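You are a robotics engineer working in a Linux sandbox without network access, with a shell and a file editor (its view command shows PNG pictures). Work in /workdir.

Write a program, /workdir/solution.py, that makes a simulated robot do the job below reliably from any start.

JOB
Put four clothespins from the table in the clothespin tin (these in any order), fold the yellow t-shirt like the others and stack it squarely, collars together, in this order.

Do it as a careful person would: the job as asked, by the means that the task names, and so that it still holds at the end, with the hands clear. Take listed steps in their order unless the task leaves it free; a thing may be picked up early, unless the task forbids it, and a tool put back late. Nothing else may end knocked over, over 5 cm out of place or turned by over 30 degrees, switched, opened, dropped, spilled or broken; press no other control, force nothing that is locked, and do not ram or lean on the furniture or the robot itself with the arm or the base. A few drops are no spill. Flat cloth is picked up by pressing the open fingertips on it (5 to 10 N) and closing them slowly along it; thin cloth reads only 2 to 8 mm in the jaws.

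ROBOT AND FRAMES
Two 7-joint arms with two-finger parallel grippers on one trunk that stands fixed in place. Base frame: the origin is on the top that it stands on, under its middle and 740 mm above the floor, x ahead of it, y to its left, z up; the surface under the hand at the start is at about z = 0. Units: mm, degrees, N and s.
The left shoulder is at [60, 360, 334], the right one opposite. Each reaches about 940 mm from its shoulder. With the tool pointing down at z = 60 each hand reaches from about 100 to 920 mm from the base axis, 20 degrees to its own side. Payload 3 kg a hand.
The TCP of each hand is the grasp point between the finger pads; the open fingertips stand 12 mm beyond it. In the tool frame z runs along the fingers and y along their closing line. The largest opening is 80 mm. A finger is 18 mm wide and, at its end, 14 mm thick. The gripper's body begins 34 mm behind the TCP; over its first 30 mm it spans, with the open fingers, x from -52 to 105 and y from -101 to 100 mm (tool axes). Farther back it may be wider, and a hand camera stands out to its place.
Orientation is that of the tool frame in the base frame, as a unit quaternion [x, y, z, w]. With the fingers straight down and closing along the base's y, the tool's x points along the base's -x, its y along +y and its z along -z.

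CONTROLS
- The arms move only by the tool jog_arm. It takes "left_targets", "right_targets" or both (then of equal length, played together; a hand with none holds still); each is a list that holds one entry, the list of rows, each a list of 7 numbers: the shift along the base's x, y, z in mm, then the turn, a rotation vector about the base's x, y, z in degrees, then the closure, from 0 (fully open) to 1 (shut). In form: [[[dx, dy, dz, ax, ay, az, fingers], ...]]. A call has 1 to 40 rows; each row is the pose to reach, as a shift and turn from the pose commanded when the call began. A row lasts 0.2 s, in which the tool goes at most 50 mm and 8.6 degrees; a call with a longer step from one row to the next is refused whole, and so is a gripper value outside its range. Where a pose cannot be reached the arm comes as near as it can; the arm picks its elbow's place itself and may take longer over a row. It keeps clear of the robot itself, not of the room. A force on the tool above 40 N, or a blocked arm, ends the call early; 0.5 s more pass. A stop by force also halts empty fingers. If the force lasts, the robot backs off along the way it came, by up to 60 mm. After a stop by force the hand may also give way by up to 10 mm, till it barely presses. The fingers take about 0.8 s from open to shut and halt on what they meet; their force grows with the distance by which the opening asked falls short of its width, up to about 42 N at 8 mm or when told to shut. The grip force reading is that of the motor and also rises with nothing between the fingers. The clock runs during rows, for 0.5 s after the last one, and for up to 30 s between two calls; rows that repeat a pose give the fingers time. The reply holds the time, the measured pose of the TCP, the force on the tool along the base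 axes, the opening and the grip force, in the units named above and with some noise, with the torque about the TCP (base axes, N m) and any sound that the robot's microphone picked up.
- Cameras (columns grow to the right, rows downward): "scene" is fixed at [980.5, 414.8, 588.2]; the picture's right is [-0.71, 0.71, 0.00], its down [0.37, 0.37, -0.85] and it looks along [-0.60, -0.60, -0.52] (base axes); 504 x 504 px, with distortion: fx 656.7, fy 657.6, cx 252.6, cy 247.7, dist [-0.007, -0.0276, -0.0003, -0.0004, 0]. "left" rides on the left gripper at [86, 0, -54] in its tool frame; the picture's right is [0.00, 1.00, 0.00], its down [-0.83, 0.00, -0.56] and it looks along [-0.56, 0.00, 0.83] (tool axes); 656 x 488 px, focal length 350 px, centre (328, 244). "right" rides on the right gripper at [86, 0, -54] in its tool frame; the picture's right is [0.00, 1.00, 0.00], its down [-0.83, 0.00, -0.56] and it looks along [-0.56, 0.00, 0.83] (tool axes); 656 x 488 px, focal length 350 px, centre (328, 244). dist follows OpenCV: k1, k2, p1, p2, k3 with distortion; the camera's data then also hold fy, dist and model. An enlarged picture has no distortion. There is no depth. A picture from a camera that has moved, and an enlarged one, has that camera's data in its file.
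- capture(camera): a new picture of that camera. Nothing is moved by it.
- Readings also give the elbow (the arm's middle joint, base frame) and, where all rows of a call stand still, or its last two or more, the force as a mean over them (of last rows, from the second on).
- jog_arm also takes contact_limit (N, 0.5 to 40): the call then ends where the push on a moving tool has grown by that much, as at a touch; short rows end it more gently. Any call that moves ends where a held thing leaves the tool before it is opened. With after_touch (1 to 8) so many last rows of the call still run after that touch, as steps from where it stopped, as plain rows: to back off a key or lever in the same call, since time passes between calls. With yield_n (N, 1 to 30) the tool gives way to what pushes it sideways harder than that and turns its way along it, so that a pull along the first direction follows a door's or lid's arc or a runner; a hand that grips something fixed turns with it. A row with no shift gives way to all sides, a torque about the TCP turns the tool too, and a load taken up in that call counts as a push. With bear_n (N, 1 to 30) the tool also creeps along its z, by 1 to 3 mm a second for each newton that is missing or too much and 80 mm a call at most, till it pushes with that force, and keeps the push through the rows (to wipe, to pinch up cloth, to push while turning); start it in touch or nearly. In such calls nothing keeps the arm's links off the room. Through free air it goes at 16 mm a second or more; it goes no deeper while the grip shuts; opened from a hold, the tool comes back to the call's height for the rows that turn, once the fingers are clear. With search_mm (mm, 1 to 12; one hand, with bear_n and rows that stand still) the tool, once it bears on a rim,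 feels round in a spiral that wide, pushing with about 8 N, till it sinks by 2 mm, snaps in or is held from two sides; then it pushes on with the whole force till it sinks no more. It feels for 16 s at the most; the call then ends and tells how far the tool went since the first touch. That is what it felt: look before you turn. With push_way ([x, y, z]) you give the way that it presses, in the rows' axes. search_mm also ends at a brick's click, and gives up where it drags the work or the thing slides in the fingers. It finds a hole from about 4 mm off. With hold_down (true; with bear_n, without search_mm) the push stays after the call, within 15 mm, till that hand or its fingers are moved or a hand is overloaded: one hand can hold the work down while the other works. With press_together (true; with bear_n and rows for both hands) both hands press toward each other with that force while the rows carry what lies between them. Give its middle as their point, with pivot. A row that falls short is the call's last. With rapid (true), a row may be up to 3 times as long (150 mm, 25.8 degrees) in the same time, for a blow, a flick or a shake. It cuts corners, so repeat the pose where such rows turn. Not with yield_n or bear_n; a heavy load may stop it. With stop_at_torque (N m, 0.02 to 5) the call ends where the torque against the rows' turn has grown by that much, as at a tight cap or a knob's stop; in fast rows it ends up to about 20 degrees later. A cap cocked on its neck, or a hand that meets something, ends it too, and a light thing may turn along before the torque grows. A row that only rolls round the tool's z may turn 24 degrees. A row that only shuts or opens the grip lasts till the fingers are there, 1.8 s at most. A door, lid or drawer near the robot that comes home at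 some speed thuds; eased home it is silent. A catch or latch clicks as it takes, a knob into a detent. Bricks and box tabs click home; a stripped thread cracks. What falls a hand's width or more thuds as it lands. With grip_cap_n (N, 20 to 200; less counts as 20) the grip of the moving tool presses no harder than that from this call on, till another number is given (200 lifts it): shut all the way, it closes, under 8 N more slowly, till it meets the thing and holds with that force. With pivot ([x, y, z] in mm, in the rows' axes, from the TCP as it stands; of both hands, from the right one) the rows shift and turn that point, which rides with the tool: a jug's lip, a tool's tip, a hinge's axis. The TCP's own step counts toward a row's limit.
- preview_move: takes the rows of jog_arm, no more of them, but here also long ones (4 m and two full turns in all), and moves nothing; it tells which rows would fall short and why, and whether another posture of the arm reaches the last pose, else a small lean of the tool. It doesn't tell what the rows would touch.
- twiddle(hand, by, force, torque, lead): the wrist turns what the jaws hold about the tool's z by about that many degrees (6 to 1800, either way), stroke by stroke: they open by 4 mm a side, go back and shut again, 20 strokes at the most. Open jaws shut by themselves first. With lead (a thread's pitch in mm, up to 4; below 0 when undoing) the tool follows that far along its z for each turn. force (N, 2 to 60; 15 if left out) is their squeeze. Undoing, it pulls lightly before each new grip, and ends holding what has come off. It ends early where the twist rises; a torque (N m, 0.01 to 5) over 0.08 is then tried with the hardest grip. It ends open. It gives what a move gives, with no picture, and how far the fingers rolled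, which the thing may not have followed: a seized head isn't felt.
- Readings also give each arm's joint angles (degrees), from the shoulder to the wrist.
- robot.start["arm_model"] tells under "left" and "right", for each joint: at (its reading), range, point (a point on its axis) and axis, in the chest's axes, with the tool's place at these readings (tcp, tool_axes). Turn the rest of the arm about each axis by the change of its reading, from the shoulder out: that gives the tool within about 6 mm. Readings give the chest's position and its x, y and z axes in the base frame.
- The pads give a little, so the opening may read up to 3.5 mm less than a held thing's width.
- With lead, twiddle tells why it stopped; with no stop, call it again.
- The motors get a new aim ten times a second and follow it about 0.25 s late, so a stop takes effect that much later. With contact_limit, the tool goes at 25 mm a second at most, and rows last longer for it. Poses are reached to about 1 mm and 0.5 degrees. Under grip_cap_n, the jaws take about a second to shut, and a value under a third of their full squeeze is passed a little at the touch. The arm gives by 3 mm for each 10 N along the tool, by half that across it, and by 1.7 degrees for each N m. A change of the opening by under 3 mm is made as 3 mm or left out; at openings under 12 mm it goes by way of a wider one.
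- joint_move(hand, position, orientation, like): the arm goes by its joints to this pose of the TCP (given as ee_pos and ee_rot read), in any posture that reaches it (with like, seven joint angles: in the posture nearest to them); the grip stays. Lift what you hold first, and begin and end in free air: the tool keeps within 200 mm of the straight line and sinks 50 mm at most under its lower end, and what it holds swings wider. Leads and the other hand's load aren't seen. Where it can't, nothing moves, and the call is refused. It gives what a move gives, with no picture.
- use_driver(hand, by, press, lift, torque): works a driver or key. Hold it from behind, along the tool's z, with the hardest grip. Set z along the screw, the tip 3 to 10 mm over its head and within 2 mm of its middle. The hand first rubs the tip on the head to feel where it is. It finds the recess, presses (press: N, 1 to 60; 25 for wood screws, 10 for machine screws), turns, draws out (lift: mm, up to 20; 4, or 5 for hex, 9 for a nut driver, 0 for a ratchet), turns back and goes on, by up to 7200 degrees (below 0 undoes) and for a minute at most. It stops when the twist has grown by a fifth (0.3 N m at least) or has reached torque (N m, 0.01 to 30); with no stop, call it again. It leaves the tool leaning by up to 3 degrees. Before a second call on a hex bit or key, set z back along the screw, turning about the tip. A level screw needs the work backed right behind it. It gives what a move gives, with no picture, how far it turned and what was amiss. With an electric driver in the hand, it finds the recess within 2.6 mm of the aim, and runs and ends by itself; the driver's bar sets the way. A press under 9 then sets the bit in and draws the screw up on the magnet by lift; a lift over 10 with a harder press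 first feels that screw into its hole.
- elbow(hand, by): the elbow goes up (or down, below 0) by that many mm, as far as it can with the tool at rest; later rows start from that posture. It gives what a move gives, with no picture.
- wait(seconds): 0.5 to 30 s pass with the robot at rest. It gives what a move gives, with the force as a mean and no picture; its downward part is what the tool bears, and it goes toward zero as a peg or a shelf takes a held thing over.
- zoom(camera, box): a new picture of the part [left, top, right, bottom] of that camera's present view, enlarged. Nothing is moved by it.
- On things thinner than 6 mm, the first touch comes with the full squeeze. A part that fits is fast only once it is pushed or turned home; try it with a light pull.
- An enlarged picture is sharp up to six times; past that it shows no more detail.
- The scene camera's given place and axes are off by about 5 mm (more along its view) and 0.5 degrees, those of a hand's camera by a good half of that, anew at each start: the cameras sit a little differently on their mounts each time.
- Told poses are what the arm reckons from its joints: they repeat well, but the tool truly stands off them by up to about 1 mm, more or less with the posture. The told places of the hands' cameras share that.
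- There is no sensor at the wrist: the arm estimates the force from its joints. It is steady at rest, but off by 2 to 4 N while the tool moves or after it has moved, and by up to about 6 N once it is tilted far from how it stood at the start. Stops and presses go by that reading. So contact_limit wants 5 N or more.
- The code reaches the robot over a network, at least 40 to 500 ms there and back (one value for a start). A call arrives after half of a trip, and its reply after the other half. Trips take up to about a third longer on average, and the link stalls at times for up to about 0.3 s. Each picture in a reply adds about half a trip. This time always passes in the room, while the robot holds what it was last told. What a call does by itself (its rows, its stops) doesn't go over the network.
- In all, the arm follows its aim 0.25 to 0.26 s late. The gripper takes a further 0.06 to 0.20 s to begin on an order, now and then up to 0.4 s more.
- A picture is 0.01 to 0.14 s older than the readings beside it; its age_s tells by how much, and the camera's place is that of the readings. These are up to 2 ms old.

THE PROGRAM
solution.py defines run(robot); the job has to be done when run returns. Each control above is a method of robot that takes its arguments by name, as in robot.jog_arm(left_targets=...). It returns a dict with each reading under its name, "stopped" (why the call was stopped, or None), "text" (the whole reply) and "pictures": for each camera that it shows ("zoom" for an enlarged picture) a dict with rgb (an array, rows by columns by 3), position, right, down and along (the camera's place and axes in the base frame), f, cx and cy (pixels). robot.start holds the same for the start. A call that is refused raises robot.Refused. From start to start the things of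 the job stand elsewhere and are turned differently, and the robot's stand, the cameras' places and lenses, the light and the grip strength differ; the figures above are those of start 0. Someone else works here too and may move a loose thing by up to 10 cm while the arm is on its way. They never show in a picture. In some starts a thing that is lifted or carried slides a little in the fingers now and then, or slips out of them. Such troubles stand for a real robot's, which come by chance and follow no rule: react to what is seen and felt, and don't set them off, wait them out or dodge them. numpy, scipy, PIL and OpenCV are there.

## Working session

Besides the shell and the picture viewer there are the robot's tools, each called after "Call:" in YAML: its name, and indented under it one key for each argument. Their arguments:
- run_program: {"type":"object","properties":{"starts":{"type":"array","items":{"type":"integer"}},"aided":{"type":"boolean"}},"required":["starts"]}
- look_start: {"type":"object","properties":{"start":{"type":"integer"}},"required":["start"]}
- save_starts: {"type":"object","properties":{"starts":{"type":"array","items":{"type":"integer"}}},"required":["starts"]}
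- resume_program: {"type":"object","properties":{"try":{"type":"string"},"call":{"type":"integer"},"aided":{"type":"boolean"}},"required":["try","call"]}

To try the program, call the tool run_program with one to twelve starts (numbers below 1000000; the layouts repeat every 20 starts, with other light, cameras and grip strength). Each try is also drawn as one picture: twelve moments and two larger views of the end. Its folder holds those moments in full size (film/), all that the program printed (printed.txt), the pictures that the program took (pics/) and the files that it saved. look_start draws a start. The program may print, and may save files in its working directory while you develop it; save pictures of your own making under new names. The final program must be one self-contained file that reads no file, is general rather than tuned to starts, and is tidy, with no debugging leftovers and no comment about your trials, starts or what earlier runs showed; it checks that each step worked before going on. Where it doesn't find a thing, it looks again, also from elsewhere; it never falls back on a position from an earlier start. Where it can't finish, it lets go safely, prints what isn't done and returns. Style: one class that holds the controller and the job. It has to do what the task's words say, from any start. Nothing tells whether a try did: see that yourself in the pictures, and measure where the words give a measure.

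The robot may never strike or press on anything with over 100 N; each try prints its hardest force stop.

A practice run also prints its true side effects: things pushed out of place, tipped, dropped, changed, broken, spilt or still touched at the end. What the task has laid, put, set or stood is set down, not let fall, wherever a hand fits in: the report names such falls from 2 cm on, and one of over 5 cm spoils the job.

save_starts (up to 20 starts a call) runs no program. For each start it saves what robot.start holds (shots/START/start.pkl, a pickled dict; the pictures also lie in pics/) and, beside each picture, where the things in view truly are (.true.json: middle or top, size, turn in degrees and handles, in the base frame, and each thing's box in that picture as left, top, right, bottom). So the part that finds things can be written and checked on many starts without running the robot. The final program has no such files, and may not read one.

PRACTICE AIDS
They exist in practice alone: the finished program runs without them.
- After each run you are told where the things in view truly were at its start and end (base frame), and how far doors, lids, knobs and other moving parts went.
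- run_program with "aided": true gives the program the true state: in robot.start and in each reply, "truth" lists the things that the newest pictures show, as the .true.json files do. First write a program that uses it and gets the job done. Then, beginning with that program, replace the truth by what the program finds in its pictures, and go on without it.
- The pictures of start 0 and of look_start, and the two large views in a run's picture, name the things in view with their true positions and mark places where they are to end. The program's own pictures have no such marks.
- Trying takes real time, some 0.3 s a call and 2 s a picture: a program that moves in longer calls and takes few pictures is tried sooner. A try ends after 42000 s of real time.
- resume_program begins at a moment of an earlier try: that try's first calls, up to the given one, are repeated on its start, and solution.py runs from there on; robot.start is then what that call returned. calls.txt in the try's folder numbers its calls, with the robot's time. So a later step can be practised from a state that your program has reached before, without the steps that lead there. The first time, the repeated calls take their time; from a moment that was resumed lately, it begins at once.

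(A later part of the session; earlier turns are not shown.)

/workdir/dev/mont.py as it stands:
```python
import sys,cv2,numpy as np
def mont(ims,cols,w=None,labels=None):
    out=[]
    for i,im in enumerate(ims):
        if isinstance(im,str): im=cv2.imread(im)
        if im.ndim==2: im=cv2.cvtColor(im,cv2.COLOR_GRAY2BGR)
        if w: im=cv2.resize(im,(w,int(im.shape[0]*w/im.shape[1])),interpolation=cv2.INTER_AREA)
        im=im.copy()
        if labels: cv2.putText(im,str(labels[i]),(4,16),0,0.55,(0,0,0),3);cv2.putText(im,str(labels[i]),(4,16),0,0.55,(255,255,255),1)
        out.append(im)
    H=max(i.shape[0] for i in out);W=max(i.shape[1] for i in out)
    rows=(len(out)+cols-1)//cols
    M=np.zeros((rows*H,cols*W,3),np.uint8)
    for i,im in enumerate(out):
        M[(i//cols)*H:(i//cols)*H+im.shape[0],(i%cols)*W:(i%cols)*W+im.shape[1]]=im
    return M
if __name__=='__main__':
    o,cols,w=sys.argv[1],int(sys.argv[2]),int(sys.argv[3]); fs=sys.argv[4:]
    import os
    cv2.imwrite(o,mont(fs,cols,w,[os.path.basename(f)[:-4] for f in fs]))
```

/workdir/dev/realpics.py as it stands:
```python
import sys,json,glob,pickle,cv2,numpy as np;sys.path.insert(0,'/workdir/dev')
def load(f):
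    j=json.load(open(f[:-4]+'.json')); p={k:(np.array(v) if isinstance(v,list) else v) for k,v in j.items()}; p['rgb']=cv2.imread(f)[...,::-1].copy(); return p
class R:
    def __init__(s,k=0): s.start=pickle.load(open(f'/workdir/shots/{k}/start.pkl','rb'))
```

```bash
cd /workdir; for s in 160 175; do echo == $s; grep -v '^#' runs/020_start$s/printed.txt | cut -c1-170; done
```

```text
== 160
PIN 8 [ 658. -136.] 19 0.0 True
PIN 19 [ 642. -244.] -5 28.0 True
Clothespins: the tin is not where it was seen
PIN 53 [508. -22.] 3 0.0 True
PIN 64 [ 640. -200.] 3 0.0 True
PIN 85 [ 468. -128.] 99 0.0 True
SHIRT 96 t 161.7 up False rect [492. 164.] 136 [206. 169.] 0.81
HEM 96 (array([591., 180.]), np.float64(-138.0)) -0.21 [ 269.  206. 1154.] area 28240
SHIRT 103 t 185.1 up False rect [558. 107.] 180 [240. 158.] 0.78
SHIRT 108 t 201.9 up True rect [559. -31.] 179 [185. 324.] 0.85
SHIRT 113 t 220.8 up True rect [566.  16.] 177 [173. 349.] 0.77
SHIRT 123 t 247.9 up True rect [592.  -4.] 183 [217. 500.] 0.66
SHIRT 132 t 270.9 up False rect [503.   5.] 188 [404. 424.] 0.76
HEM 132 (array([535., 221.]), np.float64(-95.0)) 0.83 [ 4. 30. 16.] area 130164
SHIRT 143 t 305.8 up False rect [469. -57.] 168 [354. 250.] 0.81
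SHIRT 152 t 336.2 up False rect [468.  -2.] 179 [404. 334.] 0.88
HEM 152 (array([272.,   4.]), np.float64(1.0)) 0.93 [26. 11. 15.] area 119348
MIDDLE [272.  -2.] 3.2
REACH left 87 [160. 160. 160. 161. 160. 159. 160. 159. 156. 153. 146. 143. 139. 140. 145. 144. 139. 126.]
SHIRT 159 t 360.3 up False rect [467. -27.] 182 [410. 286.] 0.83
REACH right 80 [ 78.  81.  84.  87.  90.  91.  93.  94.  95.  95.  95.  96.  95.  94.  95.  98. 103. 102.]
SHIRT 166 t 383.0 up False rect [460.  18.] 183 [417. 188.] 0.93
SHIRT 173 t 409.8 up True rect [267.  10.] 180 [234. 196.] 0.89
NEAT True
PILE 175 [486. 475.] 159
PILE 182 [551.  13.] 181
SHIRT 185 t 453.4 up True rect [267.  10.] 180 [234. 196.] 0.88
NEAT True
DRAW 185 [267.  10.] 180 0 pile [551.  13.]
SHIRT 192 t 476.0 up True rect [557. -11.] 182 [235. 245.] 0.77
NEAT False
STACK False (array([  5., -25.]), np.float64(-0.5168293714523315))
The shirt does not lie as it should; folding it anew.
SHIRT 195 t 482.5 up True rect [556.  11.] 183 [240. 204.] 0.92
SHIRT 203 t 508.6 up True rect [342.  43.] 193 [198. 163.] 0.75
PILE 205 [550.  14.] 182
PILE 216 [500. 252.] 194
PILE 223 [487. 479.] 160
SHIRT 226 t 577.7 up True rect [332.  37.] 189 [202. 179.] 0.77
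HEM 226 (array([403., -33.]), np.float64(104.0)) -0.19 [ 269.  193. 1154.] area 27700
SHIRT 233 t 601.9 up False rect [548.  82.] 180 [196. 212.] 0.85
SHIRT 238 t 618.3 up True rect [550.  -3.] 184 [219. 382.] 0.77
SHIRT 248 t 644.2 up True rect [539.  -3.] 180 [322. 514.] 0.64
SHIRT 258 t 668.6 up False rect [531.  -7.] 179 [330. 506.] 0.67
HEM 258 (array([365.,   4.]), np.float64(-1.0)) 1.1 [87.  4. 20.] area 112572
SHIRT 267 t 693.9 up False rect [489. -37.] 181 [434. 480.] 0.69
HEM 267 (array([272.,   2.]), np.float64(1.0)) 1.06 [-3.  9. 10.] area 143796
MIDDLE [272.  -1.] 0.0
REACH left 87 [161. 161. 161. 161. 161. 161. 161. 161. 161. 161. 162. 170. 180. 186. 194. 200. 206. 186.]
SHIRT 274 t 713.8 up False rect [482. -84.] 179 [448. 330.] 0.73
REACH right 93 [81. 81. 83. 83. 83. 83. 83. 81. 81. 81. 80. 80. 80. 80. 78. 78. 76. 74.]
SHIRT 281 t 733.2 up False rect [482. -16.] 179 [443. 181.] 0.93
SHIRT 288 t 755.9 up True rect [308. -11.] 177 [232. 194.] 0.88
NEAT True
PILE 290 [487. 479.] 160
PILE 297 [596. -20.] 180
SHIRT 300 t 801.9 up True rect [308. -11.] 177 [231. 194.] 0.88
NEAT True
DRAW 300 [308. -11.] 177 0 pile [596. -20.]
SHIRT 308 t 825.5 up True rect [598. -15.] 181 [236. 204.] 0.88
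NEAT True
STACK True (array([3., 5.]), np.float64(-0.6437456607818604))
SHIRT 310 t 826.9 up True rect [598. -15.] 180 [236. 202.] 0.89
PILE 310 [595. -20.] 179
SHIRT 323 t 866.9 up True rect [516. 238.] 202 [238. 202.] 0.88
PILE 323 [515. 233.] 201
SHIRT 330 t 892.2 up True rect [493. 481.] 160 [240. 203.] 0.87
PILE 330 [489. 477.] 159
END 911.9
== 175
PIN 8 [548. -84.] 3 0.0 True
PIN 19 [ 632. -156.] 3 0.0 True
PIN 29 [ 532. -182.] 95 0.0 True
PIN 40 [ 632. -218.] 3 0.0 True
SHIRT 58 t 95.9 up False rect [496. 179.] 136 [200. 179.] 0.78
HEM 58 (array([384., 170.]), np.float64(41.0)) -0.23 [ 263.  199. 1161.] area 27852
SHIRT 65 t 119.0 up False rect [560.  19.] 180 [180. 334.] 0.75
SHIRT 70 t 135.4 up True rect [551. -17.] 180 [182. 342.] 0.73
SHIRT 75 t 153.4 up False rect [580.  14.] 190 [179. 380.] 0.74
SHIRT 84 t 177.4 up False rect [621.  -4.] 181 [163. 510.] 0.58
SHIRT 95 t 212.2 up True rect [510. -29.] 192 [443. 436.] 0.7
HEM 95 (array([ 573., -238.]), np.float64(101.0)) 0.87 [-7. 39. 11.] area 134372
Spreading the shirt: a move fell short: None
SHIRT 101 t 230.0 up True rect [509. -29.] 192 [444. 436.] 0.7
HEM 101 (array([ 573., -239.]), np.float64(101.0)) 0.88 [-7. 40. 11.] area 134916
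Spreading the shirt: a move fell short: None
SHIRT 107 t 248.0 up True rect [510. -29.] 192 [446. 436.] 0.69
HEM 107 (array([ 573., -238.]), np.float64(101.0)) 0.87 [-7. 39. 11.] area 134516
Spreading the shirt: a move fell short: stopped in row 28 (left hand): the arm was blocked (arm near the other arm); the commanded pose is now the measured one
SHIRT 112 t 264.5 up True rect [509. -29.] 192 [445. 435.] 0.69
HEM 112 (array([ 573., -238.]), np.float64(102.0)) 0.86 [-5. 38. 11.] area 134448
Spreading the shirt: a move fell short: None
SHIRT 118 t 285.8 up True rect [508. -29.] 192 [443. 435.] 0.69
HEM 118 (array([ 572., -238.]), np.float64(101.0)) 0.86 [-7. 41. 13.] area 133936
SHIRT 123 t 303.1 up True rect [568.  23.] 180 [184. 338.] 0.78
SHIRT 128 t 321.3 up False rect [540. -28.] 179 [183. 332.] 0.74
SHIRT 133 t 339.4 up False rect [564.  28.] 180 [172. 332.] 0.76
SHIRT 138 t 356.6 up True rect [546. -33.] 179 [164. 316.] 0.75
SHIRT 148 t 383.8 up True rect [595.  -7.] 184 [254. 464.] 0.56
SHIRT 157 t 409.4 up False rect [493. -19.] 176 [404. 389.] 0.72
HEM 157 (array([338.,  76.]), np.float64(-21.0)) 0.66 [46. 82. 65.] area 112740
SHIRT 167 t 440.9 up False rect [508.  37.] 170 [464. 367.] 0.73
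HEM 167 (array([ 664., -100.]), np.float64(141.0)) 0.75 [-0. 55. 51.] area 123636
SHIRT 177 t 479.4 up False rect [505. -43.] 173 [400. 277.] 0.74
SHIRT 187 t 513.8 up False rect [470.  34.] 182 [420. 394.] 0.79
HEM 187 (array([261.,   3.]), np.float64(4.0)) 0.87 [11.  9. 16.] area 130916
MIDDLE [261.  -3.] 8.9
REACH left 87 [131. 154. 157. 157. 158. 158. 157. 156. 155. 154. 154. 169. 174. 179. 189. 188. 183. 168.]
SHIRT 194 t 534.7 up False rect [470. -15.] 181 [421. 294.] 0.82
REACH right 89 [67. 77. 84. 88. 89. 89. 90. 90. 89. 89. 89. 86. 85. 83. 82. 82. 82. 81.]
SHIRT 201 t 553.9 up False rect [458.  31.] 192 [445. 185.] 0.88
SHIRT 208 t 574.3 up True rect [289.  -7.] 190 [215. 191.] 0.9
NEAT True
PILE 210 [535. 550.] 176
PILE 217 [558.  46.] 191
SHIRT 220 t 621.0 up True rect [289.  -7.] 189 [216. 193.] 0.9
NEAT True
DRAW 220 [289.  -7.] 189 0 pile [558.  46.]
SHIRT 227 t 641.8 up True rect [554.  50.] 197 [212. 214.] 0.88
NEAT False
STACK False (array([-2.,  4.]), np.float64(-5.389310836791992))
The shirt does not lie as it should; folding it anew.
SHIRT 230 t 648.2 up True rect [555.  51.] 197 [218. 217.] 0.86
SHIRT 238 t 673.2 up True rect [337.  12.] 177 [199. 192.] 0.76
PILE 240 [558.  47.] 192
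PILE 251 [534. 242.] 181
PILE 262 [538. 553.] 174
SHIRT 265 t 750.8 up True rect [327.   8.] 177 [212. 204.] 0.77
HEM 265 (array([270., -94.]), np.float64(89.0)) -0.07 [ 237.  152. 1186.] area 33460
SHIRT 272 t 773.9 up False rect [533.  62.] 185 [202. 270.] 0.72
SHIRT 277 t 790.4 up True rect [563. -26.] 185 [200. 326.] 0.78
SHIRT 282 t 807.9 up True rect [553.  31.] 180 [186. 326.] 0.67
SHIRT 287 t 825.2 up True rect [585.  -7.] 179 [222. 361.] 0.79
SHIRT 297 t 853.5 up False rect [547.   6.] 180 [306. 500.] 0.69
SHIRT 306 t 881.0 up True rect [512. -43.] 173 [378. 477.] 0.59
HEM 306 (array([392.,  71.]), np.float64(-26.0)) 0.66 [92. 80. 77.] area 105824
SHIRT 316 t 914.0 up False rect [444. -38.] 168 [361. 225.] 0.8
SHIRT 325 t 945.7 up False rect [469. -11.] 184 [409. 397.] 0.76
HEM 325 (array([641.,  47.]), np.float64(-163.0)) 1.11 [36.  4. 42.] area 122908
SHIRT 335 t 977.1 up False rect [495. -43.] 171 [396. 259.] 0.79
SHIRT 344 t 1007.6 up False rect [483.   4.] 177 [422. 399.] 0.8
HEM 344 (array([274.,   7.]), np.float64(-4.0)) 1.05 [ 7. 10.  8.] area 134628
MIDDLE [274.   3.] -2.2
REACH left 87 [160. 159. 160. 158. 159. 160. 161. 159. 160. 161. 160. 174. 183. 192. 201. 205. 206. 164.]
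SHIRT 351 t 1027.6 up False rect [470. -52.] 175 [437. 271.] 0.86
REACH right 88 [86. 87. 87. 86. 87. 86. 87. 87. 86. 87. 86. 84. 83. 82. 82. 81. 80. 79.]
SHIRT 358 t 1047.4 up False rect [475.  -5.] 178 [442. 175.] 0.94
SHIRT 365 t 1067.6 up True rect [299.  -1.] 177 [224. 178.] 0.91
NEAT True
PILE 367 [537. 554.] 176
PILE 374 [584. -10.] 179
SHIRT 377 t 1114.7 up True rect [299.  -1.] 177 [223. 178.] 0.91
NEAT True
DRAW 377 [299.  -1.] 177 0 pile [584. -10.]
SHIRT 385 t 1137.6 up True rect [583. -10.] 179 [225. 177.] 0.96
NEAT True
STACK True (array([-1.,  0.]), np.float64(-0.5961074829101562))
SHIRT 387 t 1139.2 up True rect [584. -11.] 179 [226. 179.] 0.95
PILE 387 [585. -11.] 179
SHIRT 398 t 1176.0 up True rect [563. 246.] 187 [229. 179.] 0.95
PILE 398 [564. 246.] 186
SHIRT 411 t 1212.9 up True rect [539. 555.] 174 [229. 181.] 0.95
PILE 411 [540. 555.] 174
END 1234.0
```

```bash
cd /workdir; for s in 164 166 168 173; do echo == $s; grep -v '^#' runs/020_start$s/printed.txt | cut -c1-170 | grep -v '^PIN'; done; cat /tmp/f4.py; cat dev/sheet.py
```

```text
== 164
SHIRT 58 t 88.5 up True rect [494. 164.] 222 [164. 239.] 0.77
HEM 58 (array([582., 172.]), np.float64(-146.0)) -0.15 [ 270.  246. 1139.] area 30140
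SHIRT 65 t 109.9 up True rect [561.  43.] 180 [210. 290.] 0.72
SHIRT 70 t 125.0 up True rect [561.   4.] 180 [226. 384.] 0.79
SHIRT 79 t 147.0 up True rect [542.   0.] 181 [318. 516.] 0.64
SHIRT 89 t 171.1 up False rect [529.  -1.] 179 [325. 510.] 0.67
HEM 89 (array([364.,   8.]), np.float64(-2.0)) 1.09 [89.  4. 24.] area 110924
SHIRT 100 t 201.1 up False rect [485.  -9.] 180 [426. 490.] 0.68
HEM 100 (array([269.,  -0.]), np.float64(-1.0)) 1.06 [0. 6. 6.] area 142436
MIDDLE [269.  -1.] -1.4
REACH left 87 [160. 161. 161. 162. 160. 161. 161. 160. 160. 161. 159. 204. 214. 229. 243. 235. 198. 178.]
SHIRT 107 t 221.4 up False rect [474. -86.] 180 [440. 328.] 0.74
REACH right 90 [80. 81. 81. 82. 82. 83. 83. 84. 84. 85. 85. 85. 86. 86. 87. 87. 88. 86.]
SHIRT 114 t 240.8 up False rect [473. -14.] 177 [444. 181.] 0.92
SHIRT 121 t 262.4 up True rect [307.  -4.] 177 [230. 181.] 0.92
NEAT True
PILE 123 [553. 575.] 159
PILE 130 [592. -10.] 180
SHIRT 133 t 309.6 up True rect [306.  -4.] 177 [229. 181.] 0.92
NEAT True
DRAW 133 [306.  -4.] 177 0 pile [592. -10.]
SHIRT 141 t 331.6 up True rect [594. -11.] 180 [232. 190.] 0.9
NEAT True
STACK True (array([ 2., -1.]), np.float64(0.0))
SHIRT 143 t 332.8 up True rect [594. -11.] 180 [232. 190.] 0.9
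PILE 143 [592. -10.] 180
SHIRT 154 t 367.2 up True rect [556. 251.] 190 [236. 190.] 0.89
PILE 154 [553. 251.] 190
SHIRT 161 t 394.8 up True rect [555. 580.] 160 [238. 192.] 0.89
PILE 161 [554. 581.] 160
END 412.5
== 166
SHIRT 60 t 96.2 up True rect [496. 181.] 221 [163. 238.] 0.78
HEM 60 (array([415., 173.]), np.float64(34.0)) -0.14 [ 271. 1156. 1138.] area 29976
SHIRT 67 t 117.9 up True rect [557.  41.] 194 [207. 318.] 0.75
SHIRT 72 t 133.4 up True rect [556. -11.] 180 [216. 362.] 0.8
SHIRT 82 t 156.3 up False rect [544.   7.] 180 [303. 508.] 0.62
SHIRT 92 t 181.8 up True rect [531.  13.] 179 [341. 474.] 0.68
HEM 92 (array([372.,  -6.]), np.float64(5.0)) 1.08 [88.  4. 23.] area 110080
SHIRT 102 t 209.4 up False rect [497. -49.] 170 [378. 286.] 0.83
SHIRT 112 t 246.0 up False rect [490.  -7.] 183 [436. 405.] 0.8
HEM 112 (array([270.,  -7.]), np.float64(3.0)) 1.06 [-11.   8.   5.] area 141072
MIDDLE [270.  -5.] 2.4
REACH left 87 [162. 163. 162. 163. 163. 162. 161. 162. 161. 160. 162. 162. 173. 179. 184. 187. 192. 192.]
SHIRT 119 t 263.8 up False rect [484. -52.] 180 [444. 300.] 0.81
REACH right 83 [84. 85. 88. 89. 91. 92. 91. 92. 93. 92. 91. 93. 92. 91. 90. 89. 88. 87.]
SHIRT 126 t 285.5 up False rect [483.  11.] 182 [442. 178.] 0.94
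SHIRT 133 t 310.3 up True rect [295.   5.] 190 [227. 187.] 0.9
NEAT True
PILE 135 [519. 532.] 212
PILE 142 [574.  60.] 191
SHIRT 145 t 354.4 up True rect [296.   5.] 189 [228. 186.] 0.89
NEAT True
DRAW 145 [296.   5.] 189 0 pile [574.  60.]
SHIRT 153 t 375.9 up True rect [580.  64.] 189 [223. 192.] 0.91
NEAT True
STACK True (array([6., 3.]), np.float64(1.7101287841796875))
SHIRT 155 t 377.0 up True rect [580.  64.] 189 [223. 192.] 0.9
PILE 155 [574.  60.] 191
SHIRT 166 t 408.1 up True rect [576. 250.] 174 [224. 193.] 0.91
PILE 166 [569. 248.] 176
SHIRT 181 t 444.1 up True rect [523. 543.] 208 [227. 193.] 0.91
PILE 181 [519. 537.] 210
END 464.9
== 168
SHIRT 62 t 99.3 up False rect [493. 166.] 136 [204. 170.] 0.81
HEM 62 (array([591., 183.]), np.float64(-138.0)) -0.2 [ 269.  204. 1154.] area 28244
SHIRT 69 t 122.1 up False rect [572.  48.] 180 [200. 288.] 0.84
SHIRT 74 t 138.3 up True rect [551. -13.] 167 [166. 356.] 0.69
SHIRT 83 t 160.7 up False rect [568.   5.] 175 [266. 508.] 0.62
SHIRT 93 t 185.2 up True rect [536. -30.] 180 [320. 412.] 0.7
HEM 93 (array([387., -24.]), np.float64(4.0)) 0.91 [114.  24.  35.] area 92440
SHIRT 103 t 214.6 up False rect [499. -42.] 177 [377. 268.] 0.81
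SHIRT 113 t 254.3 up False rect [473.  10.] 182 [440. 394.] 0.81
HEM 113 (array([253.,   4.]), np.float64(2.0)) 1.06 [-15.   8.  15.] area 139640
MIDDLE [253.   4.] 3.7
REACH left 87 [158. 161. 162. 161. 160. 161. 159. 160. 159. 157. 158. 157. 159. 166. 173. 177. 182. 185.]
SHIRT 120 t 274.0 up False rect [473. -39.] 183 [440. 297.] 0.83
REACH right 84 [86. 88. 90. 91. 91. 92. 91. 92. 92. 91. 92. 91. 90. 90. 89. 89. 88. 89.]
SHIRT 127 t 293.4 up False rect [469.  24.] 184 [446. 182.] 0.93
SHIRT 134 t 313.8 up True rect [294.   6.] 186 [232. 185.] 0.93
NEAT True
PILE 136 [551. 573.] 162
PILE 147 [584.  39.] 187
SHIRT 150 t 366.2 up True rect [294.   6.] 186 [231. 184.] 0.94
NEAT True
DRAW 150 [294.   6.] 186 0 pile [584.  39.]
SHIRT 158 t 388.1 up True rect [584.  42.] 187 [232. 196.] 0.9
NEAT True
STACK True (array([0., 4.]), np.float64(-0.2070302963256836))
SHIRT 160 t 389.4 up True rect [584.  42.] 187 [232. 196.] 0.89
PILE 160 [584.  38.] 186
SHIRT 169 t 419.1 up True rect [553. 244.] 187 [234. 196.] 0.89
PILE 169 [553. 240.] 187
SHIRT 180 t 453.5 up True rect [559. 575.] 158 [237. 197.] 0.89
PILE 180 [558. 572.] 158
END 474.6
== 173
SHIRT 58 t 82.3 up True rect [496. 166.] 222 [164. 240.] 0.78
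HEM 58 (array([584., 175.]), np.float64(-146.0)) -0.14 [ 270.  246. 1139.] area 30604
SHIRT 65 t 104.2 up True rect [574.  64.] 180 [180. 260.] 0.8
SHIRT 70 t 119.0 up True rect [550. -19.] 180 [216. 338.] 0.8
SHIRT 75 t 134.3 up True rect [564.   8.] 171 [199. 393.] 0.82
SHIRT 84 t 155.9 up True rect [547. -16.] 181 [306. 502.] 0.67
SHIRT 95 t 180.7 up False rect [541.  39.] 185 [333. 480.] 0.7
HEM 95 (array([381.,  13.]), np.float64(8.0)) 1.06 [90.  9. 26.] area 111416
SHIRT 105 t 206.2 up False rect [493.   8.] 180 [430. 404.] 0.79
HEM 105 (array([278.,  -2.]), np.float64(1.0)) 1.04 [-0.  7.  7.] area 137940
MIDDLE [278.   0.] -0.2
REACH left 87 [162. 162. 160. 160. 162. 162. 162. 162. 162. 162. 164. 172. 182. 193. 201. 209. 211. 191.]
SHIRT 112 t 224.4 up False rect [486. -52.] 181 [441. 284.] 0.84
REACH right 86 [84. 86. 86. 88. 88. 88. 88. 88. 88. 88. 88. 88. 90. 91. 91. 93. 91. 87.]
SHIRT 119 t 240.6 up False rect [486.   3.] 182 [444. 177.] 0.94
SHIRT 126 t 260.3 up True rect [316.   0.] 182 [233. 179.] 0.9
NEAT True
PILE 128 [492. 523.] 155
PILE 135 [604.  18.] 185
SHIRT 138 t 303.9 up True rect [316.   0.] 182 [233. 179.] 0.9
NEAT True
DRAW 138 [316.   0.] 182 0 pile [604.  18.]
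SHIRT 146 t 326.0 up True rect [607.  20.] 186 [227. 189.] 0.92
NEAT True
STACK True (array([3., 1.]), np.float64(-1.6733336448669434))
SHIRT 148 t 326.9 up True rect [608.  19.] 185 [227. 188.] 0.93
PILE 148 [605.  18.] 184
SHIRT 157 t 358.4 up True rect [537. 246.] 202 [230. 189.] 0.91
PILE 157 [535. 244.] 201
SHIRT 164 t 384.6 up True rect [499. 531.] 154 [234. 190.] 0.91
PILE 164 [496. 531.] 152
END 403.2
import sys,re,glob,cv2,numpy as np;sys.path.insert(0,'/workdir/dev')
from sheet import pics
from realpics import load
from mont import mont
G={};exec(open('/workdir/dev/job.py').read(),G);H=G['Housework']
h=H.__new__(H);h.tin=(np.array([365.,-347]),0)
ims=[];lab=[]
for a in sys.argv[2:]:
    k,*ns=a.split(':'); run=sorted(glob.glob(f'/workdir/runs/*_start{k}'))[-1]; P=dict(pics(run.split('/')[-1])); shift=(sum(H.finger_symmetry(load(f)) for f in glob.glob(run+'/pics/*left.png')[:5]).argmax()-41)/2*105/350
    for n in ns:
        n,z=(n.split('z')+['15'])[:2]; p=load(P[int(n)]); p['position']=p['position']-p['right']*shift
        c=h.find_shirt(p,int(z))[0]; fr,size=h.rectangle(c,180); R=max(150,size.max()/2+30)
        m=np.round(fr[0]); im=np.uint8(np.clip(np.exp(h.from_above(p,int(z),(m[0]-R,m[0]+R,m[1]-R,m[1]+R),R/200)[0])-6,0,255))[...,::-1]
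        ims.append(im.copy()); lab.append(f'{k}#{n} {size[0]:.0f}x{size[1]:.0f}')
c=int(sys.argv[1]); cv2.imwrite('/tmp/a.png',mont(ims,c,min(400,1920//c),lab))
"""python3 dev/sheet.py run first last [cols]: left/right pictures of a run, numbered like printed.txt"""
import sys,glob,re,cv2,os;sys.path.insert(0,'/workdir/dev')
from mont import mont
def pics(run):
    fs=[f for f in sorted(glob.glob(f'/workdir/runs/{run}/pics/*.png')) if '/000_' not in f]
    ns=[int(l.split()[0][1:]) for l in open(f'/workdir/runs/{run}/printed.txt') if l.startswith('#') and l.split()[2] in('capture','zoom')]
    return list(zip(ns,fs))
if __name__=='__main__':
    out=[]
    for a in sys.argv[2:]:
        run,lo,hi=a.split(':'); run=glob.glob(f'/workdir/runs/*_start{run}')[-1].split('/')[-1]
        out+=[(f'{run[9:]}#{n}',cv2.imread(f)[:340,110:550]) for n,f in pics(run) if int(lo)<=n<=int(hi)]
    c=int(sys.argv[1]); cv2.imwrite('/tmp/a.png',mont([p for n,p in out],c,1920//c,[n for n,p in out]))
```

View /workdir/runs/020_start160/film.png

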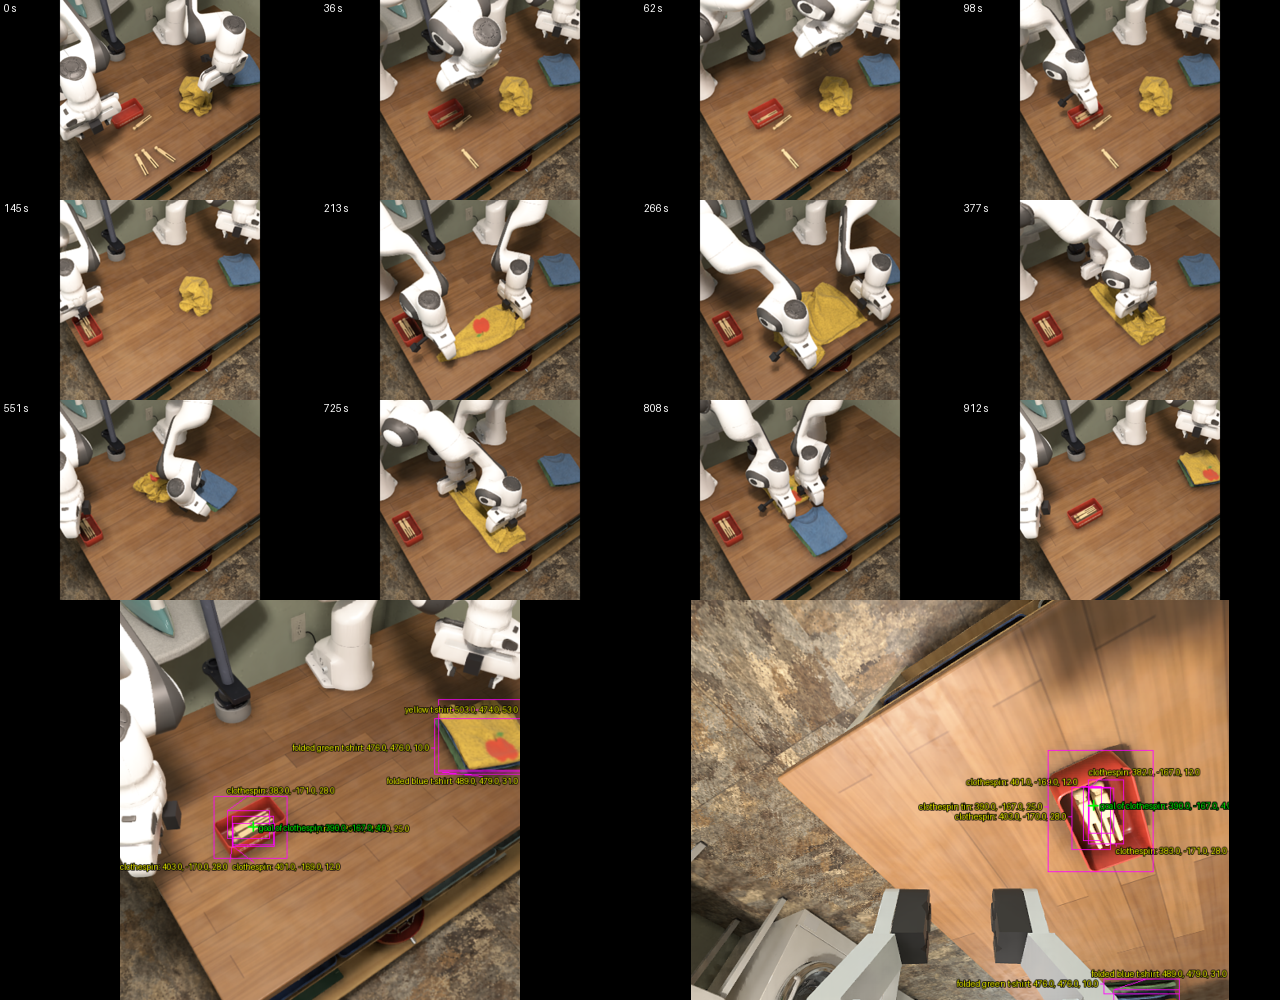

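```bash
cd /workdir; rm -f /tmp/a.png; python3 /tmp/f4.py 5 160:185z15:192z57:300z15:308z57:330z57 175:220z15:227z57:377z15:385z57:411z57 164:133z15:141z57:161z57 166:153z57:181z57 168:158z57:180z57 173:138z15:146z57:164z57
```

```text
(no output)
```

View /tmp/a.png

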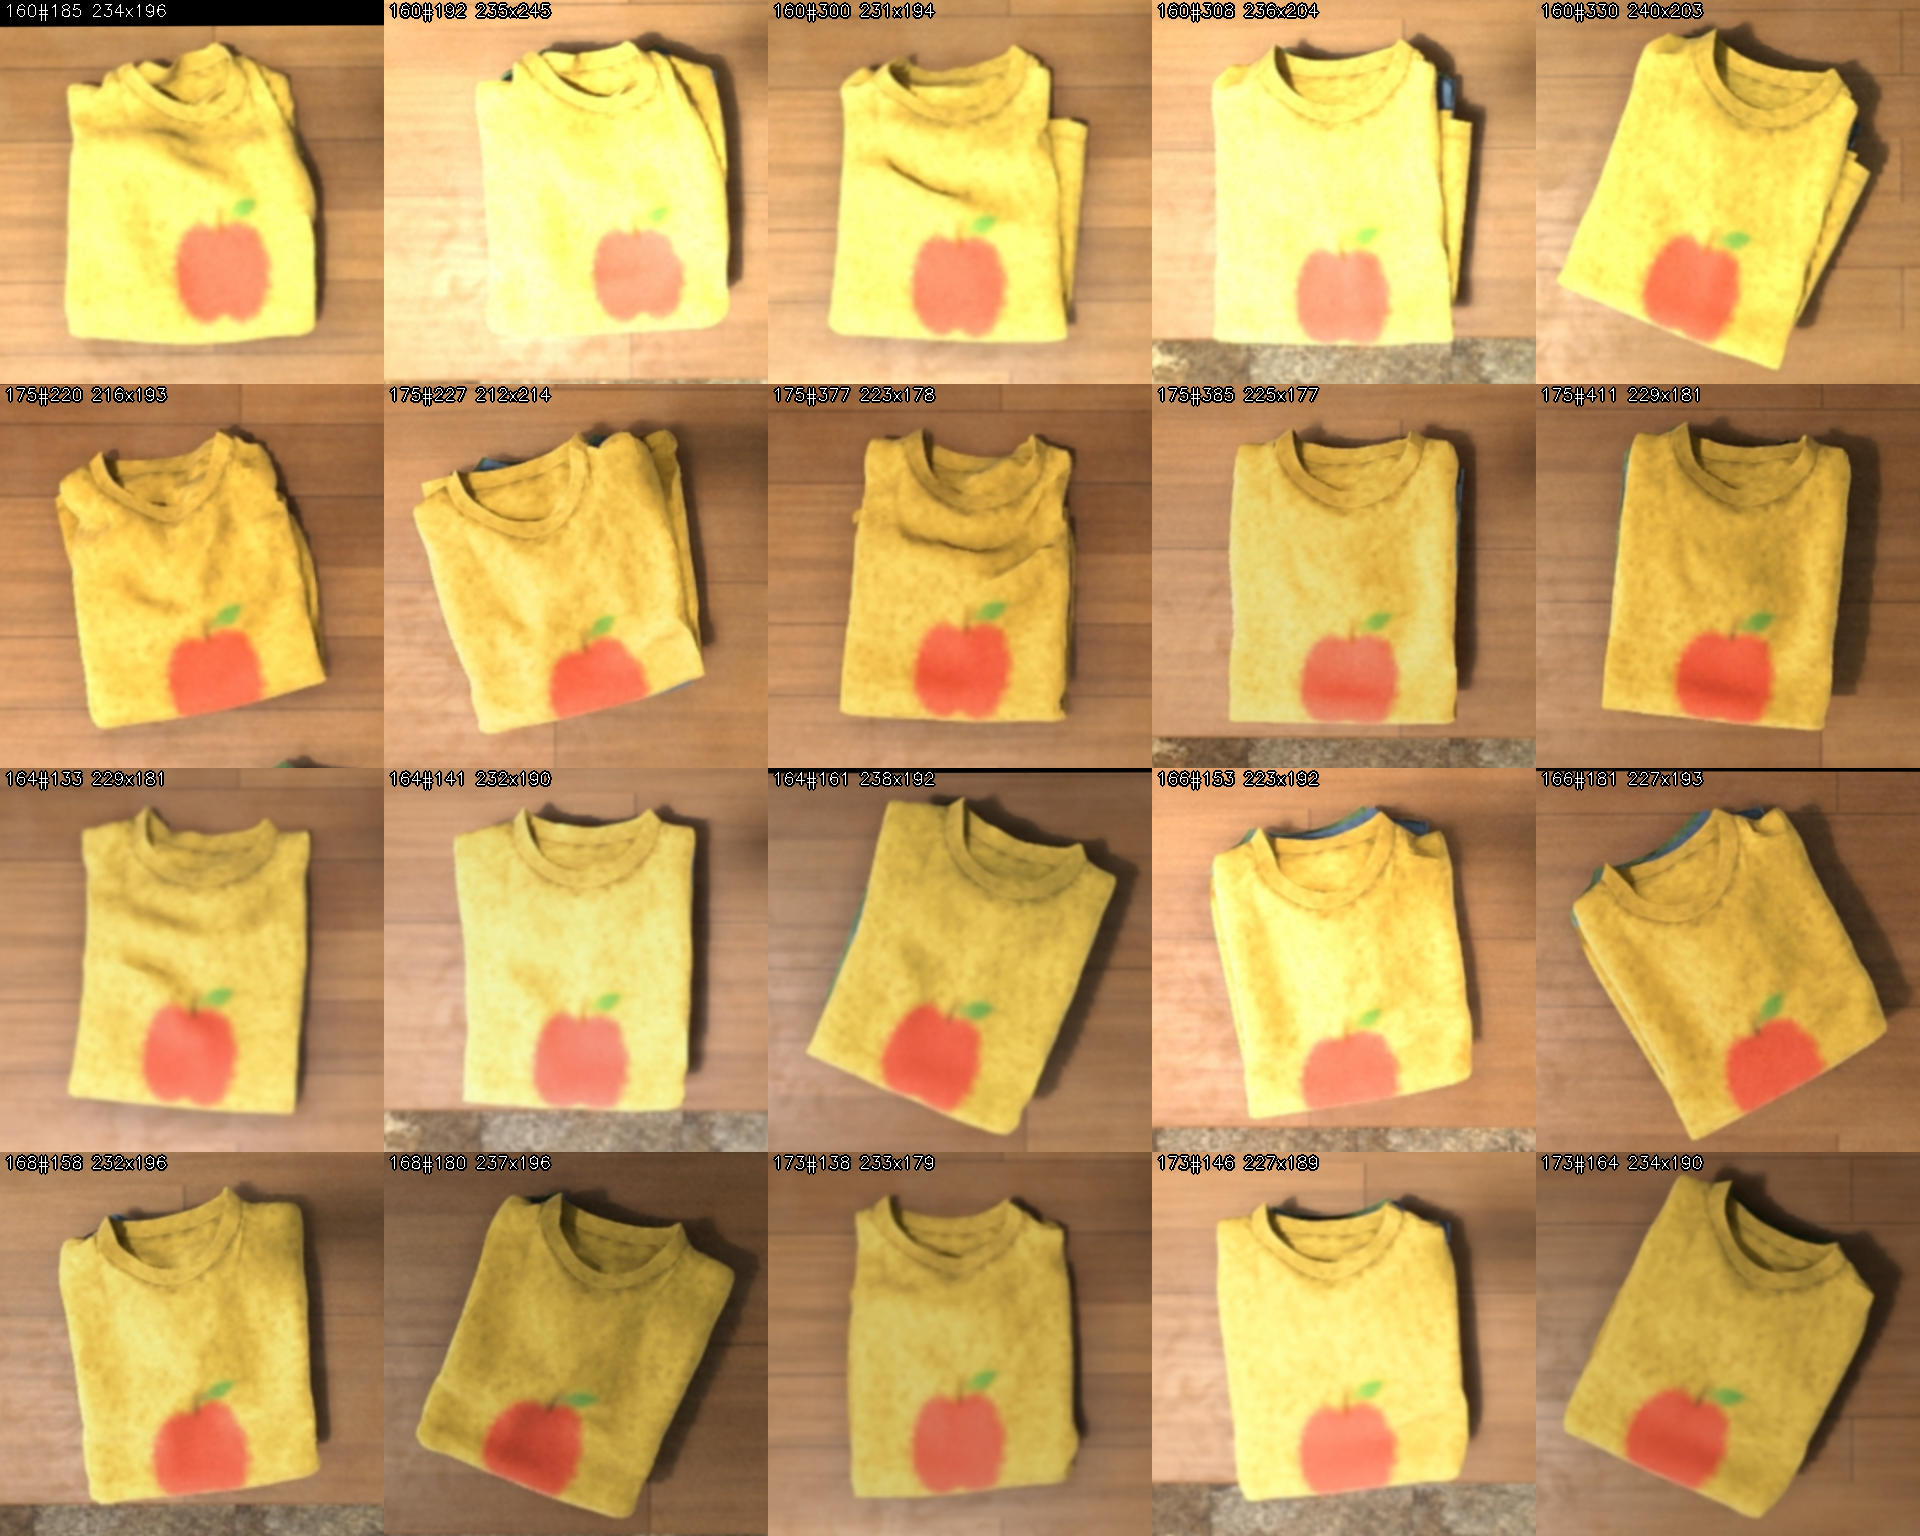

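```bash
cd /workdir; nproc; sed -n '/^#19 /,/^#53 /p' runs/020_start160/printed.txt | cut -c1-200; echo; sed -n '/^#95 /,/^#118 /p' runs/020_start175/printed.txt | cut -c1-260
```

```text
2
#19 take_pin jog_arm real1 t=28.0 1r {'grip_cap_n': 200} R[ 670. -243.   18.] w15.1 F[ 1. -0.  2.] j[  7.  41.   3. 109.  -4.  30.  18.]  
PIN 19 [ 642. -244.] -5 28.0 True
#20 hover_at_tin jog_arm real5 t=31.7 14r  R[ 383. -172.  125.] w15.1 F[ 2. -0.  1.] j[  4.  -4.  27. 161.   5.  22. -64.]  
#21 hover_at_tin capture real1 
#22 survey_pins jog_arm real4 t=35.6 12r  L[480. 380. 271.] w80.0 F[-1. -2. -2.] j[  2. -18.  -5. 147.  -2.  50. -62.] R[ 567. -151.  416.] w15.1 F[1. 0. 2.] j[ -0.  14.  22.  86.   4. 102.  23.]  
#23 survey_pins capture real1 
#24 survey_pins jog_arm real2 t=37.6 3r  L[480. 381. 270.] w80.0 F[-1. -2. -2.] j[  2. -17.  -5. 147.  -2.  50. -62.] R[ 507. -219.  486.] w15.1 F[-0. -2.  2.] j[ -5.  -1.  19.  94.   6. 109.  16.]  
#25 survey_pins capture real1 
#26 hover_at_tin jog_arm real5 t=41.9 13r  R[ 383. -176.  125.] w15.1 F[-0. -2.  1.] j[  6.  -4.  25. 161.   5.  23. -64.]  
#27 hover_at_tin capture real1 
#28 survey_pins jog_arm real5 t=45.6 12r  L[479. 380. 270.] w80.0 F[-2. -2. -2.] j[  2. -17.  -4. 147.  -2.  50. -61.] R[ 566. -150.  416.] w15.1 F[-1. -1.  2.] j[  1.  14.  21.  86.   4. 102.  23.]  
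#29 survey_pins capture real1 
#30 survey_pins jog_arm real2 t=47.6 3r  L[480. 380. 270.] w80.0 F[-2. -2. -1.] j[  2. -17.  -5. 147.  -2.  50. -61.] R[ 507. -220.  486.] w15.1 F[ 2. -2.  0.] j[ -3.  -0.  18.  94.   6. 110.  15.]  
#31 survey_pins capture real1 
#32 hover_at_tin jog_arm real5 t=52.0 13r  R[ 382. -176.  124.] w15.1 F[-0. -1.  2.] j[ 10.  -4.  20. 162.   4.  22. -64.]  
#33 hover_at_tin capture real1 
#34 survey_pins jog_arm real4 t=55.9 12r  L[480. 380. 270.] w80.0 F[-1. -2. -1.] j[  2. -17.  -4. 147.  -2.  50. -61.] R[ 568. -150.  416.] w15.1 F[-0. -1.  1.] j[  2.  14.  20.  86.   4. 103.  23.]  
#35 survey_pins capture real1 
#36 survey_pins jog_arm real3 t=58.7 3r  L[480. 379. 270.] w80.0 F[-1. -2. -1.] j[  2. -17.  -4. 147.  -2.  50. -61.] R[ 507. -219.  485.] w15.1 F[-0. -2.  2.] j[ -2.  -1.  17.  94.   6. 109.  15.]  
#37 survey_pins capture real1 
#38 survey_pins jog_arm real3 t=61.8 5r  L[480. 380. 270.] w80.0 F[-0. -2. -0.] j[  2. -17.  -5. 147.  -2.  50. -61.] R[575. -22. 486.] w15.1 F[ 0. -2.  0.] j[ 16.  36.  24.  45.   2. 121.  39.]  
#39 survey_pins capture real1 
Clothespins: the tin is not where it was seen
#40 let_go jog_arm real3 t=64.9 3r  R[541. -21. 486.] w15.1 F[ 0. -2.  1.] j[13.  6. 24. 89. -2. 86. 37.]  
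#41 let_go jog_arm real3 t=67.5 9r  R[540. -22.  90.] w15.1 F[-0. -1.  1.] j[ 16.  30.  19. 119. -16.  34.  47.]  
#42 let_go jog_arm real4 t=71.0 2r {'contact_limit': 12} R[540. -22.  22.] w15.1 F[-2.  0.  1.] j[ 19.  38.  15. 116. -20.  28.  49.]  
#43 let_go jog_arm real1 t=72.4 2r  R[540. -21.  26.] w24.1 F[-0. -1.  0.] j[ 19.  38.  15. 116. -20.  28.  49.]  
#44 let_go jog_arm real1 t=73.8 3r  L[480. 380. 270.] w80.0 F[ 0. -1. -0.] j[  2. -17.  -5. 147.  -2.  50. -61.] R[540. -22. 131.] w24.1 F[ 0. -0.  1.] j[ 16.  25.  20. 119. -13.  38.  44.]  
#45 withdraw jog_arm real2 t=76.3 9r  R[ 479. -381.  270.] w24.1 F[-1. -3.  1.] j[ -8. -17.   6. 147.   2.  50. -65.]  
#46 survey_pins jog_arm real2 t=79.0 8r  L[480. 380. 270.] w80.0 F[-0. -1. -1.] j[  2. -17.  -4. 147.  -2.  50. -61.] R[ 567. -149.  416.] w24.1 F[ 1. -3.  1.] j[  1.  14.  21.  86.   4. 103.  23.]  
#47 survey_pins capture real1 
#48 take_pin jog_arm real3 t=83.0 8r  R[509. -23. 105.] w27.0 F[-0. -2.  2.] j[ 14.  25.  22. 124. -16.  34.  45.]  
#49 take_pin capture real1 
#50 take_pin jog_arm real1 t=84.5 1r  R[509. -20.  71.] w27.0 F[-1. -2.  1.] j[ 17.  29.  19. 124. -19.  30.  48.]  
#51 take_pin jog_arm real2 t=86.2 1r  R[509. -19.  34.] w27.0 F[-2. -1.  2.] j[ 19.  34.  16. 122. -22.  26.  50.]  
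#52 take_pin jog_arm real1 t=87.6 1r {'contact_limit': 12} R[509. -20.  18.] w27.0 F[-1. -2.  2.] j[ 19.  37.  16. 121. -22.  25.  49.]  
#53 take_pin jog_arm real1 t=88.8 1r {'grip_cap_n': 200} R[509. -20.  18.] w15.3 F[-1. -2.  2.] j[ 19.  36.  16. 121. -22.  25.  49.]  

#95 look_down capture real1 
SHIRT 95 t 212.2 up True rect [510. -29.] 192 [443. 436.] 0.7
HEM 95 (array([ 573., -238.]), np.float64(101.0)) 0.87 [-7. 39. 11.] area 134372
#96 pinch jog_arm real6 t=220.4 30r  L[ 662. -178.   95.] w34.1 F[1. 0. 1.] j[  28.   68.   30.   54.  -43.   61. -108.] R[ 433. -256.   90.] w37.2 F[-1.  0.  1.] j[  3.   9.  12. 149.  -2.  37.   4.]  left hand out of reach, approached as far as the arm can: 
Spreading the shirt: a move fell short: None
#97 let_go jog_arm real2 t=221.8 2r  L[ 662. -176.  131.] w34.1 F[ 1. -1.  1.] j[  20.   61.   36.   66.  -40.   51. -109.] R[ 434. -255.  130.] w37.2 F[ 1.  1. -1.] j[  4.  -3.  12. 159.   1.  24.   3.]  
#98 withdraw jog_arm real3 t=225.5 14r  L[480. 379. 269.] w34.1 F[ 1. -2.  1.] j[-30. -20.  27. 147.  12.  50. -72.] R[ 480. -381.  270.] w37.2 F[-0.  2. -0.] j[  1. -17.  -4. 147.  -2.  50. -62.]  
#99 withdraw joint_move real1 t=227.4 {'hand': 'left', 'position': [479.5, 379.4, 269.4], 'orientation': [0.501, 0.865, -0.002, 0.006], 'like': [0, -17, 0, 143, 0, 52, -60]} L[480. 379. 270.] w34.1 F[ 1. -1.  1.] j[ -1. -18.  -2. 148.  -0.  49. -63.]  
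#100 look_down jog_arm real2 t=230.0 9r  L[536.  70. 506.] w34.1 F[-1. -1.  2.] j[ 13.  18.  18.  68.   8. 115.  33.]  
#101 look_down capture real1 
SHIRT 101 t 230.0 up True rect [509. -29.] 192 [444. 436.] 0.7
HEM 101 (array([ 573., -239.]), np.float64(101.0)) 0.88 [-7. 40. 11.] area 134916
#102 pinch jog_arm real6 t=237.6 30r  L[ 664. -179.   93.] w34.1 F[ 1. -1.  0.] j[  28.   68.   30.   52.  -43.   62. -110.] R[ 434. -255.   90.] w37.2 F[ 0.  0. -2.] j[  6.   9.   9. 148.  -1.  37.   4.]  left hand out of reach, approached as far as the arm c
Spreading the shirt: a move fell short: None
#103 let_go jog_arm real1 t=238.8 2r  L[ 664. -179.  130.] w34.1 F[ 1. -2.  0.] j[  20.   61.   36.   66.  -40.   49. -110.] R[ 434. -255.  130.] w37.2 F[-1.  0. -2.] j[  6.  -3.  10. 158.   1.  24.   4.]  
#104 withdraw jog_arm real3 t=243.3 14r  L[480. 379. 271.] w34.1 F[ 1. -1.  0.] j[-29. -19.  26. 147.  11.  51. -71.] R[ 480. -381.  270.] w37.2 F[ 1. -1. -1.] j[  3. -17.  -6. 147.  -2.  50. -61.]  
#105 withdraw joint_move real1 t=245.1 {'hand': 'left', 'position': [480.5, 379.0, 270.8], 'orientation': [0.499, 0.866, -0.003, -0.001], 'like': [0, -17, 0, 143, 0, 52, -60]} L[480. 379. 271.] w34.1 F[ 1. -1.  1.] j[ -1. -17.  -2. 147.  -0.  50. -62.]  
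#106 look_down jog_arm real2 t=248.0 9r  L[537.  71. 506.] w34.1 F[-0. -2.  1.] j[ 12.  18.  18.  68.   8. 115.  33.]  
#107 look_down capture real1 
SHIRT 107 t 248.0 up True rect [510. -29.] 192 [446. 436.] 0.69
HEM 107 (array([ 573., -238.]), np.float64(101.0)) 0.87 [-7. 39. 11.] area 134516
#108 pinch jog_arm real6 t=255.4 30r  L[ 663. -144.  110.] w34.1 F[ 1. -1. -0.] j[  23.   60.   30.   65.  -42.   57. -109.] R[ 436. -296.  110.] w37.2 F[-1.  2. -1.] j[  4.   4.   5. 150.  -1.  40.  -0.] stopped in row 28 (left hand): the arm was blocked (arm
Spreading the shirt: a move fell short: stopped in row 28 (left hand): the arm was blocked (arm near the other arm); the commanded pose is now the measured one
#109 let_go jog_arm real2 t=257.4 2r  L[ 664. -144.  132.] w34.1 F[ 0. -1.  0.] j[  18.   60.   35.   66.  -36.   57. -114.] R[ 436. -296.  131.] w37.2 F[-0.  0. -2.] j[  4.  -4.   5. 160.   1.  24.  -2.]  stops so far: 1
#110 withdraw jog_arm real3 t=261.8 14r  L[481. 379. 269.] w34.1 F[ 1. -1. -0.] j[-27. -19.  24. 147.  10.  50. -70.] R[ 480. -380.  270.] w37.2 F[-0.  1. -0.] j[  5. -17.  -7. 147.  -2.  50. -61.]  stops so far: 1
#111 look_down jog_arm real2 t=264.5 9r  L[536.  70. 506.] w34.1 F[ 1. -1. -0.] j[ -7.  23.  46.  68.  -1. 115.  39.]  stops so far: 1
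#112 look_down capture real1 
SHIRT 112 t 264.5 up True rect [509. -29.] 192 [445. 435.] 0.69
HEM 112 (array([ 573., -238.]), np.float64(102.0)) 0.86 [-5. 38. 11.] area 134448
#113 pinch jog_arm real7 t=273.0 30r  L[ 663. -183.   91.] w34.1 F[ 0. -1.  0.] j[  22.   76.   52.   49.  -65.   69. -105.] R[ 435. -253.   90.] w37.2 F[ 0.  1. -1.] j[  9.   9.   7. 148.  -0.  37.   4.]  left hand out of reach, approached as far as the arm c
Spreading the shirt: a move fell short: None
#114 let_go jog_arm real1 t=274.2 2r  L[ 663. -184.  130.] w34.1 F[-1. -1.  1.] j[  10.   72.   59.   64.  -66.   58. -102.] R[ 435. -253.  130.] w37.2 F[-1.  2. -1.] j[  9.  -2.   7. 158.   1.  24.   4.]  stops so far: 1
#115 withdraw jog_arm real3 t=277.9 14r  L[479. 380. 270.] w34.1 F[ 1. -0.  0.] j[-114.   42.  115.  145.  -43.   63.  -30.] R[ 480. -380.  270.] w37.2 F[-0.  1. -1.] j[  6. -17.  -9. 147.  -4.  50. -60.]  stops so far: 1
#116 withdraw joint_move real4 t=283.0 {'hand': 'left', 'position': [479.4, 380.5, 270.2], 'orientation': [0.502, 0.865, 0.003, 0.004], 'like': [0, -17, 0, 143, 0, 52, -60]} L[479. 381. 270.] w34.1 F[-0. -0.  0.] j[ -1. -18.  -2. 148.  -1.  49. -62.]  stops so
#117 look_down jog_arm real2 t=285.8 9r  L[536.  69. 506.] w34.1 F[ 0. -1. -0.] j[ 12.  18.  19.  68.   7. 116.  33.]  stops so far: 1
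#118 look_down capture real1 
```

```bash
cd /workdir; rm -f /tmp/a.png; python3 dev/sheet.py 4 160:1:53
```

```text
(no output)
```

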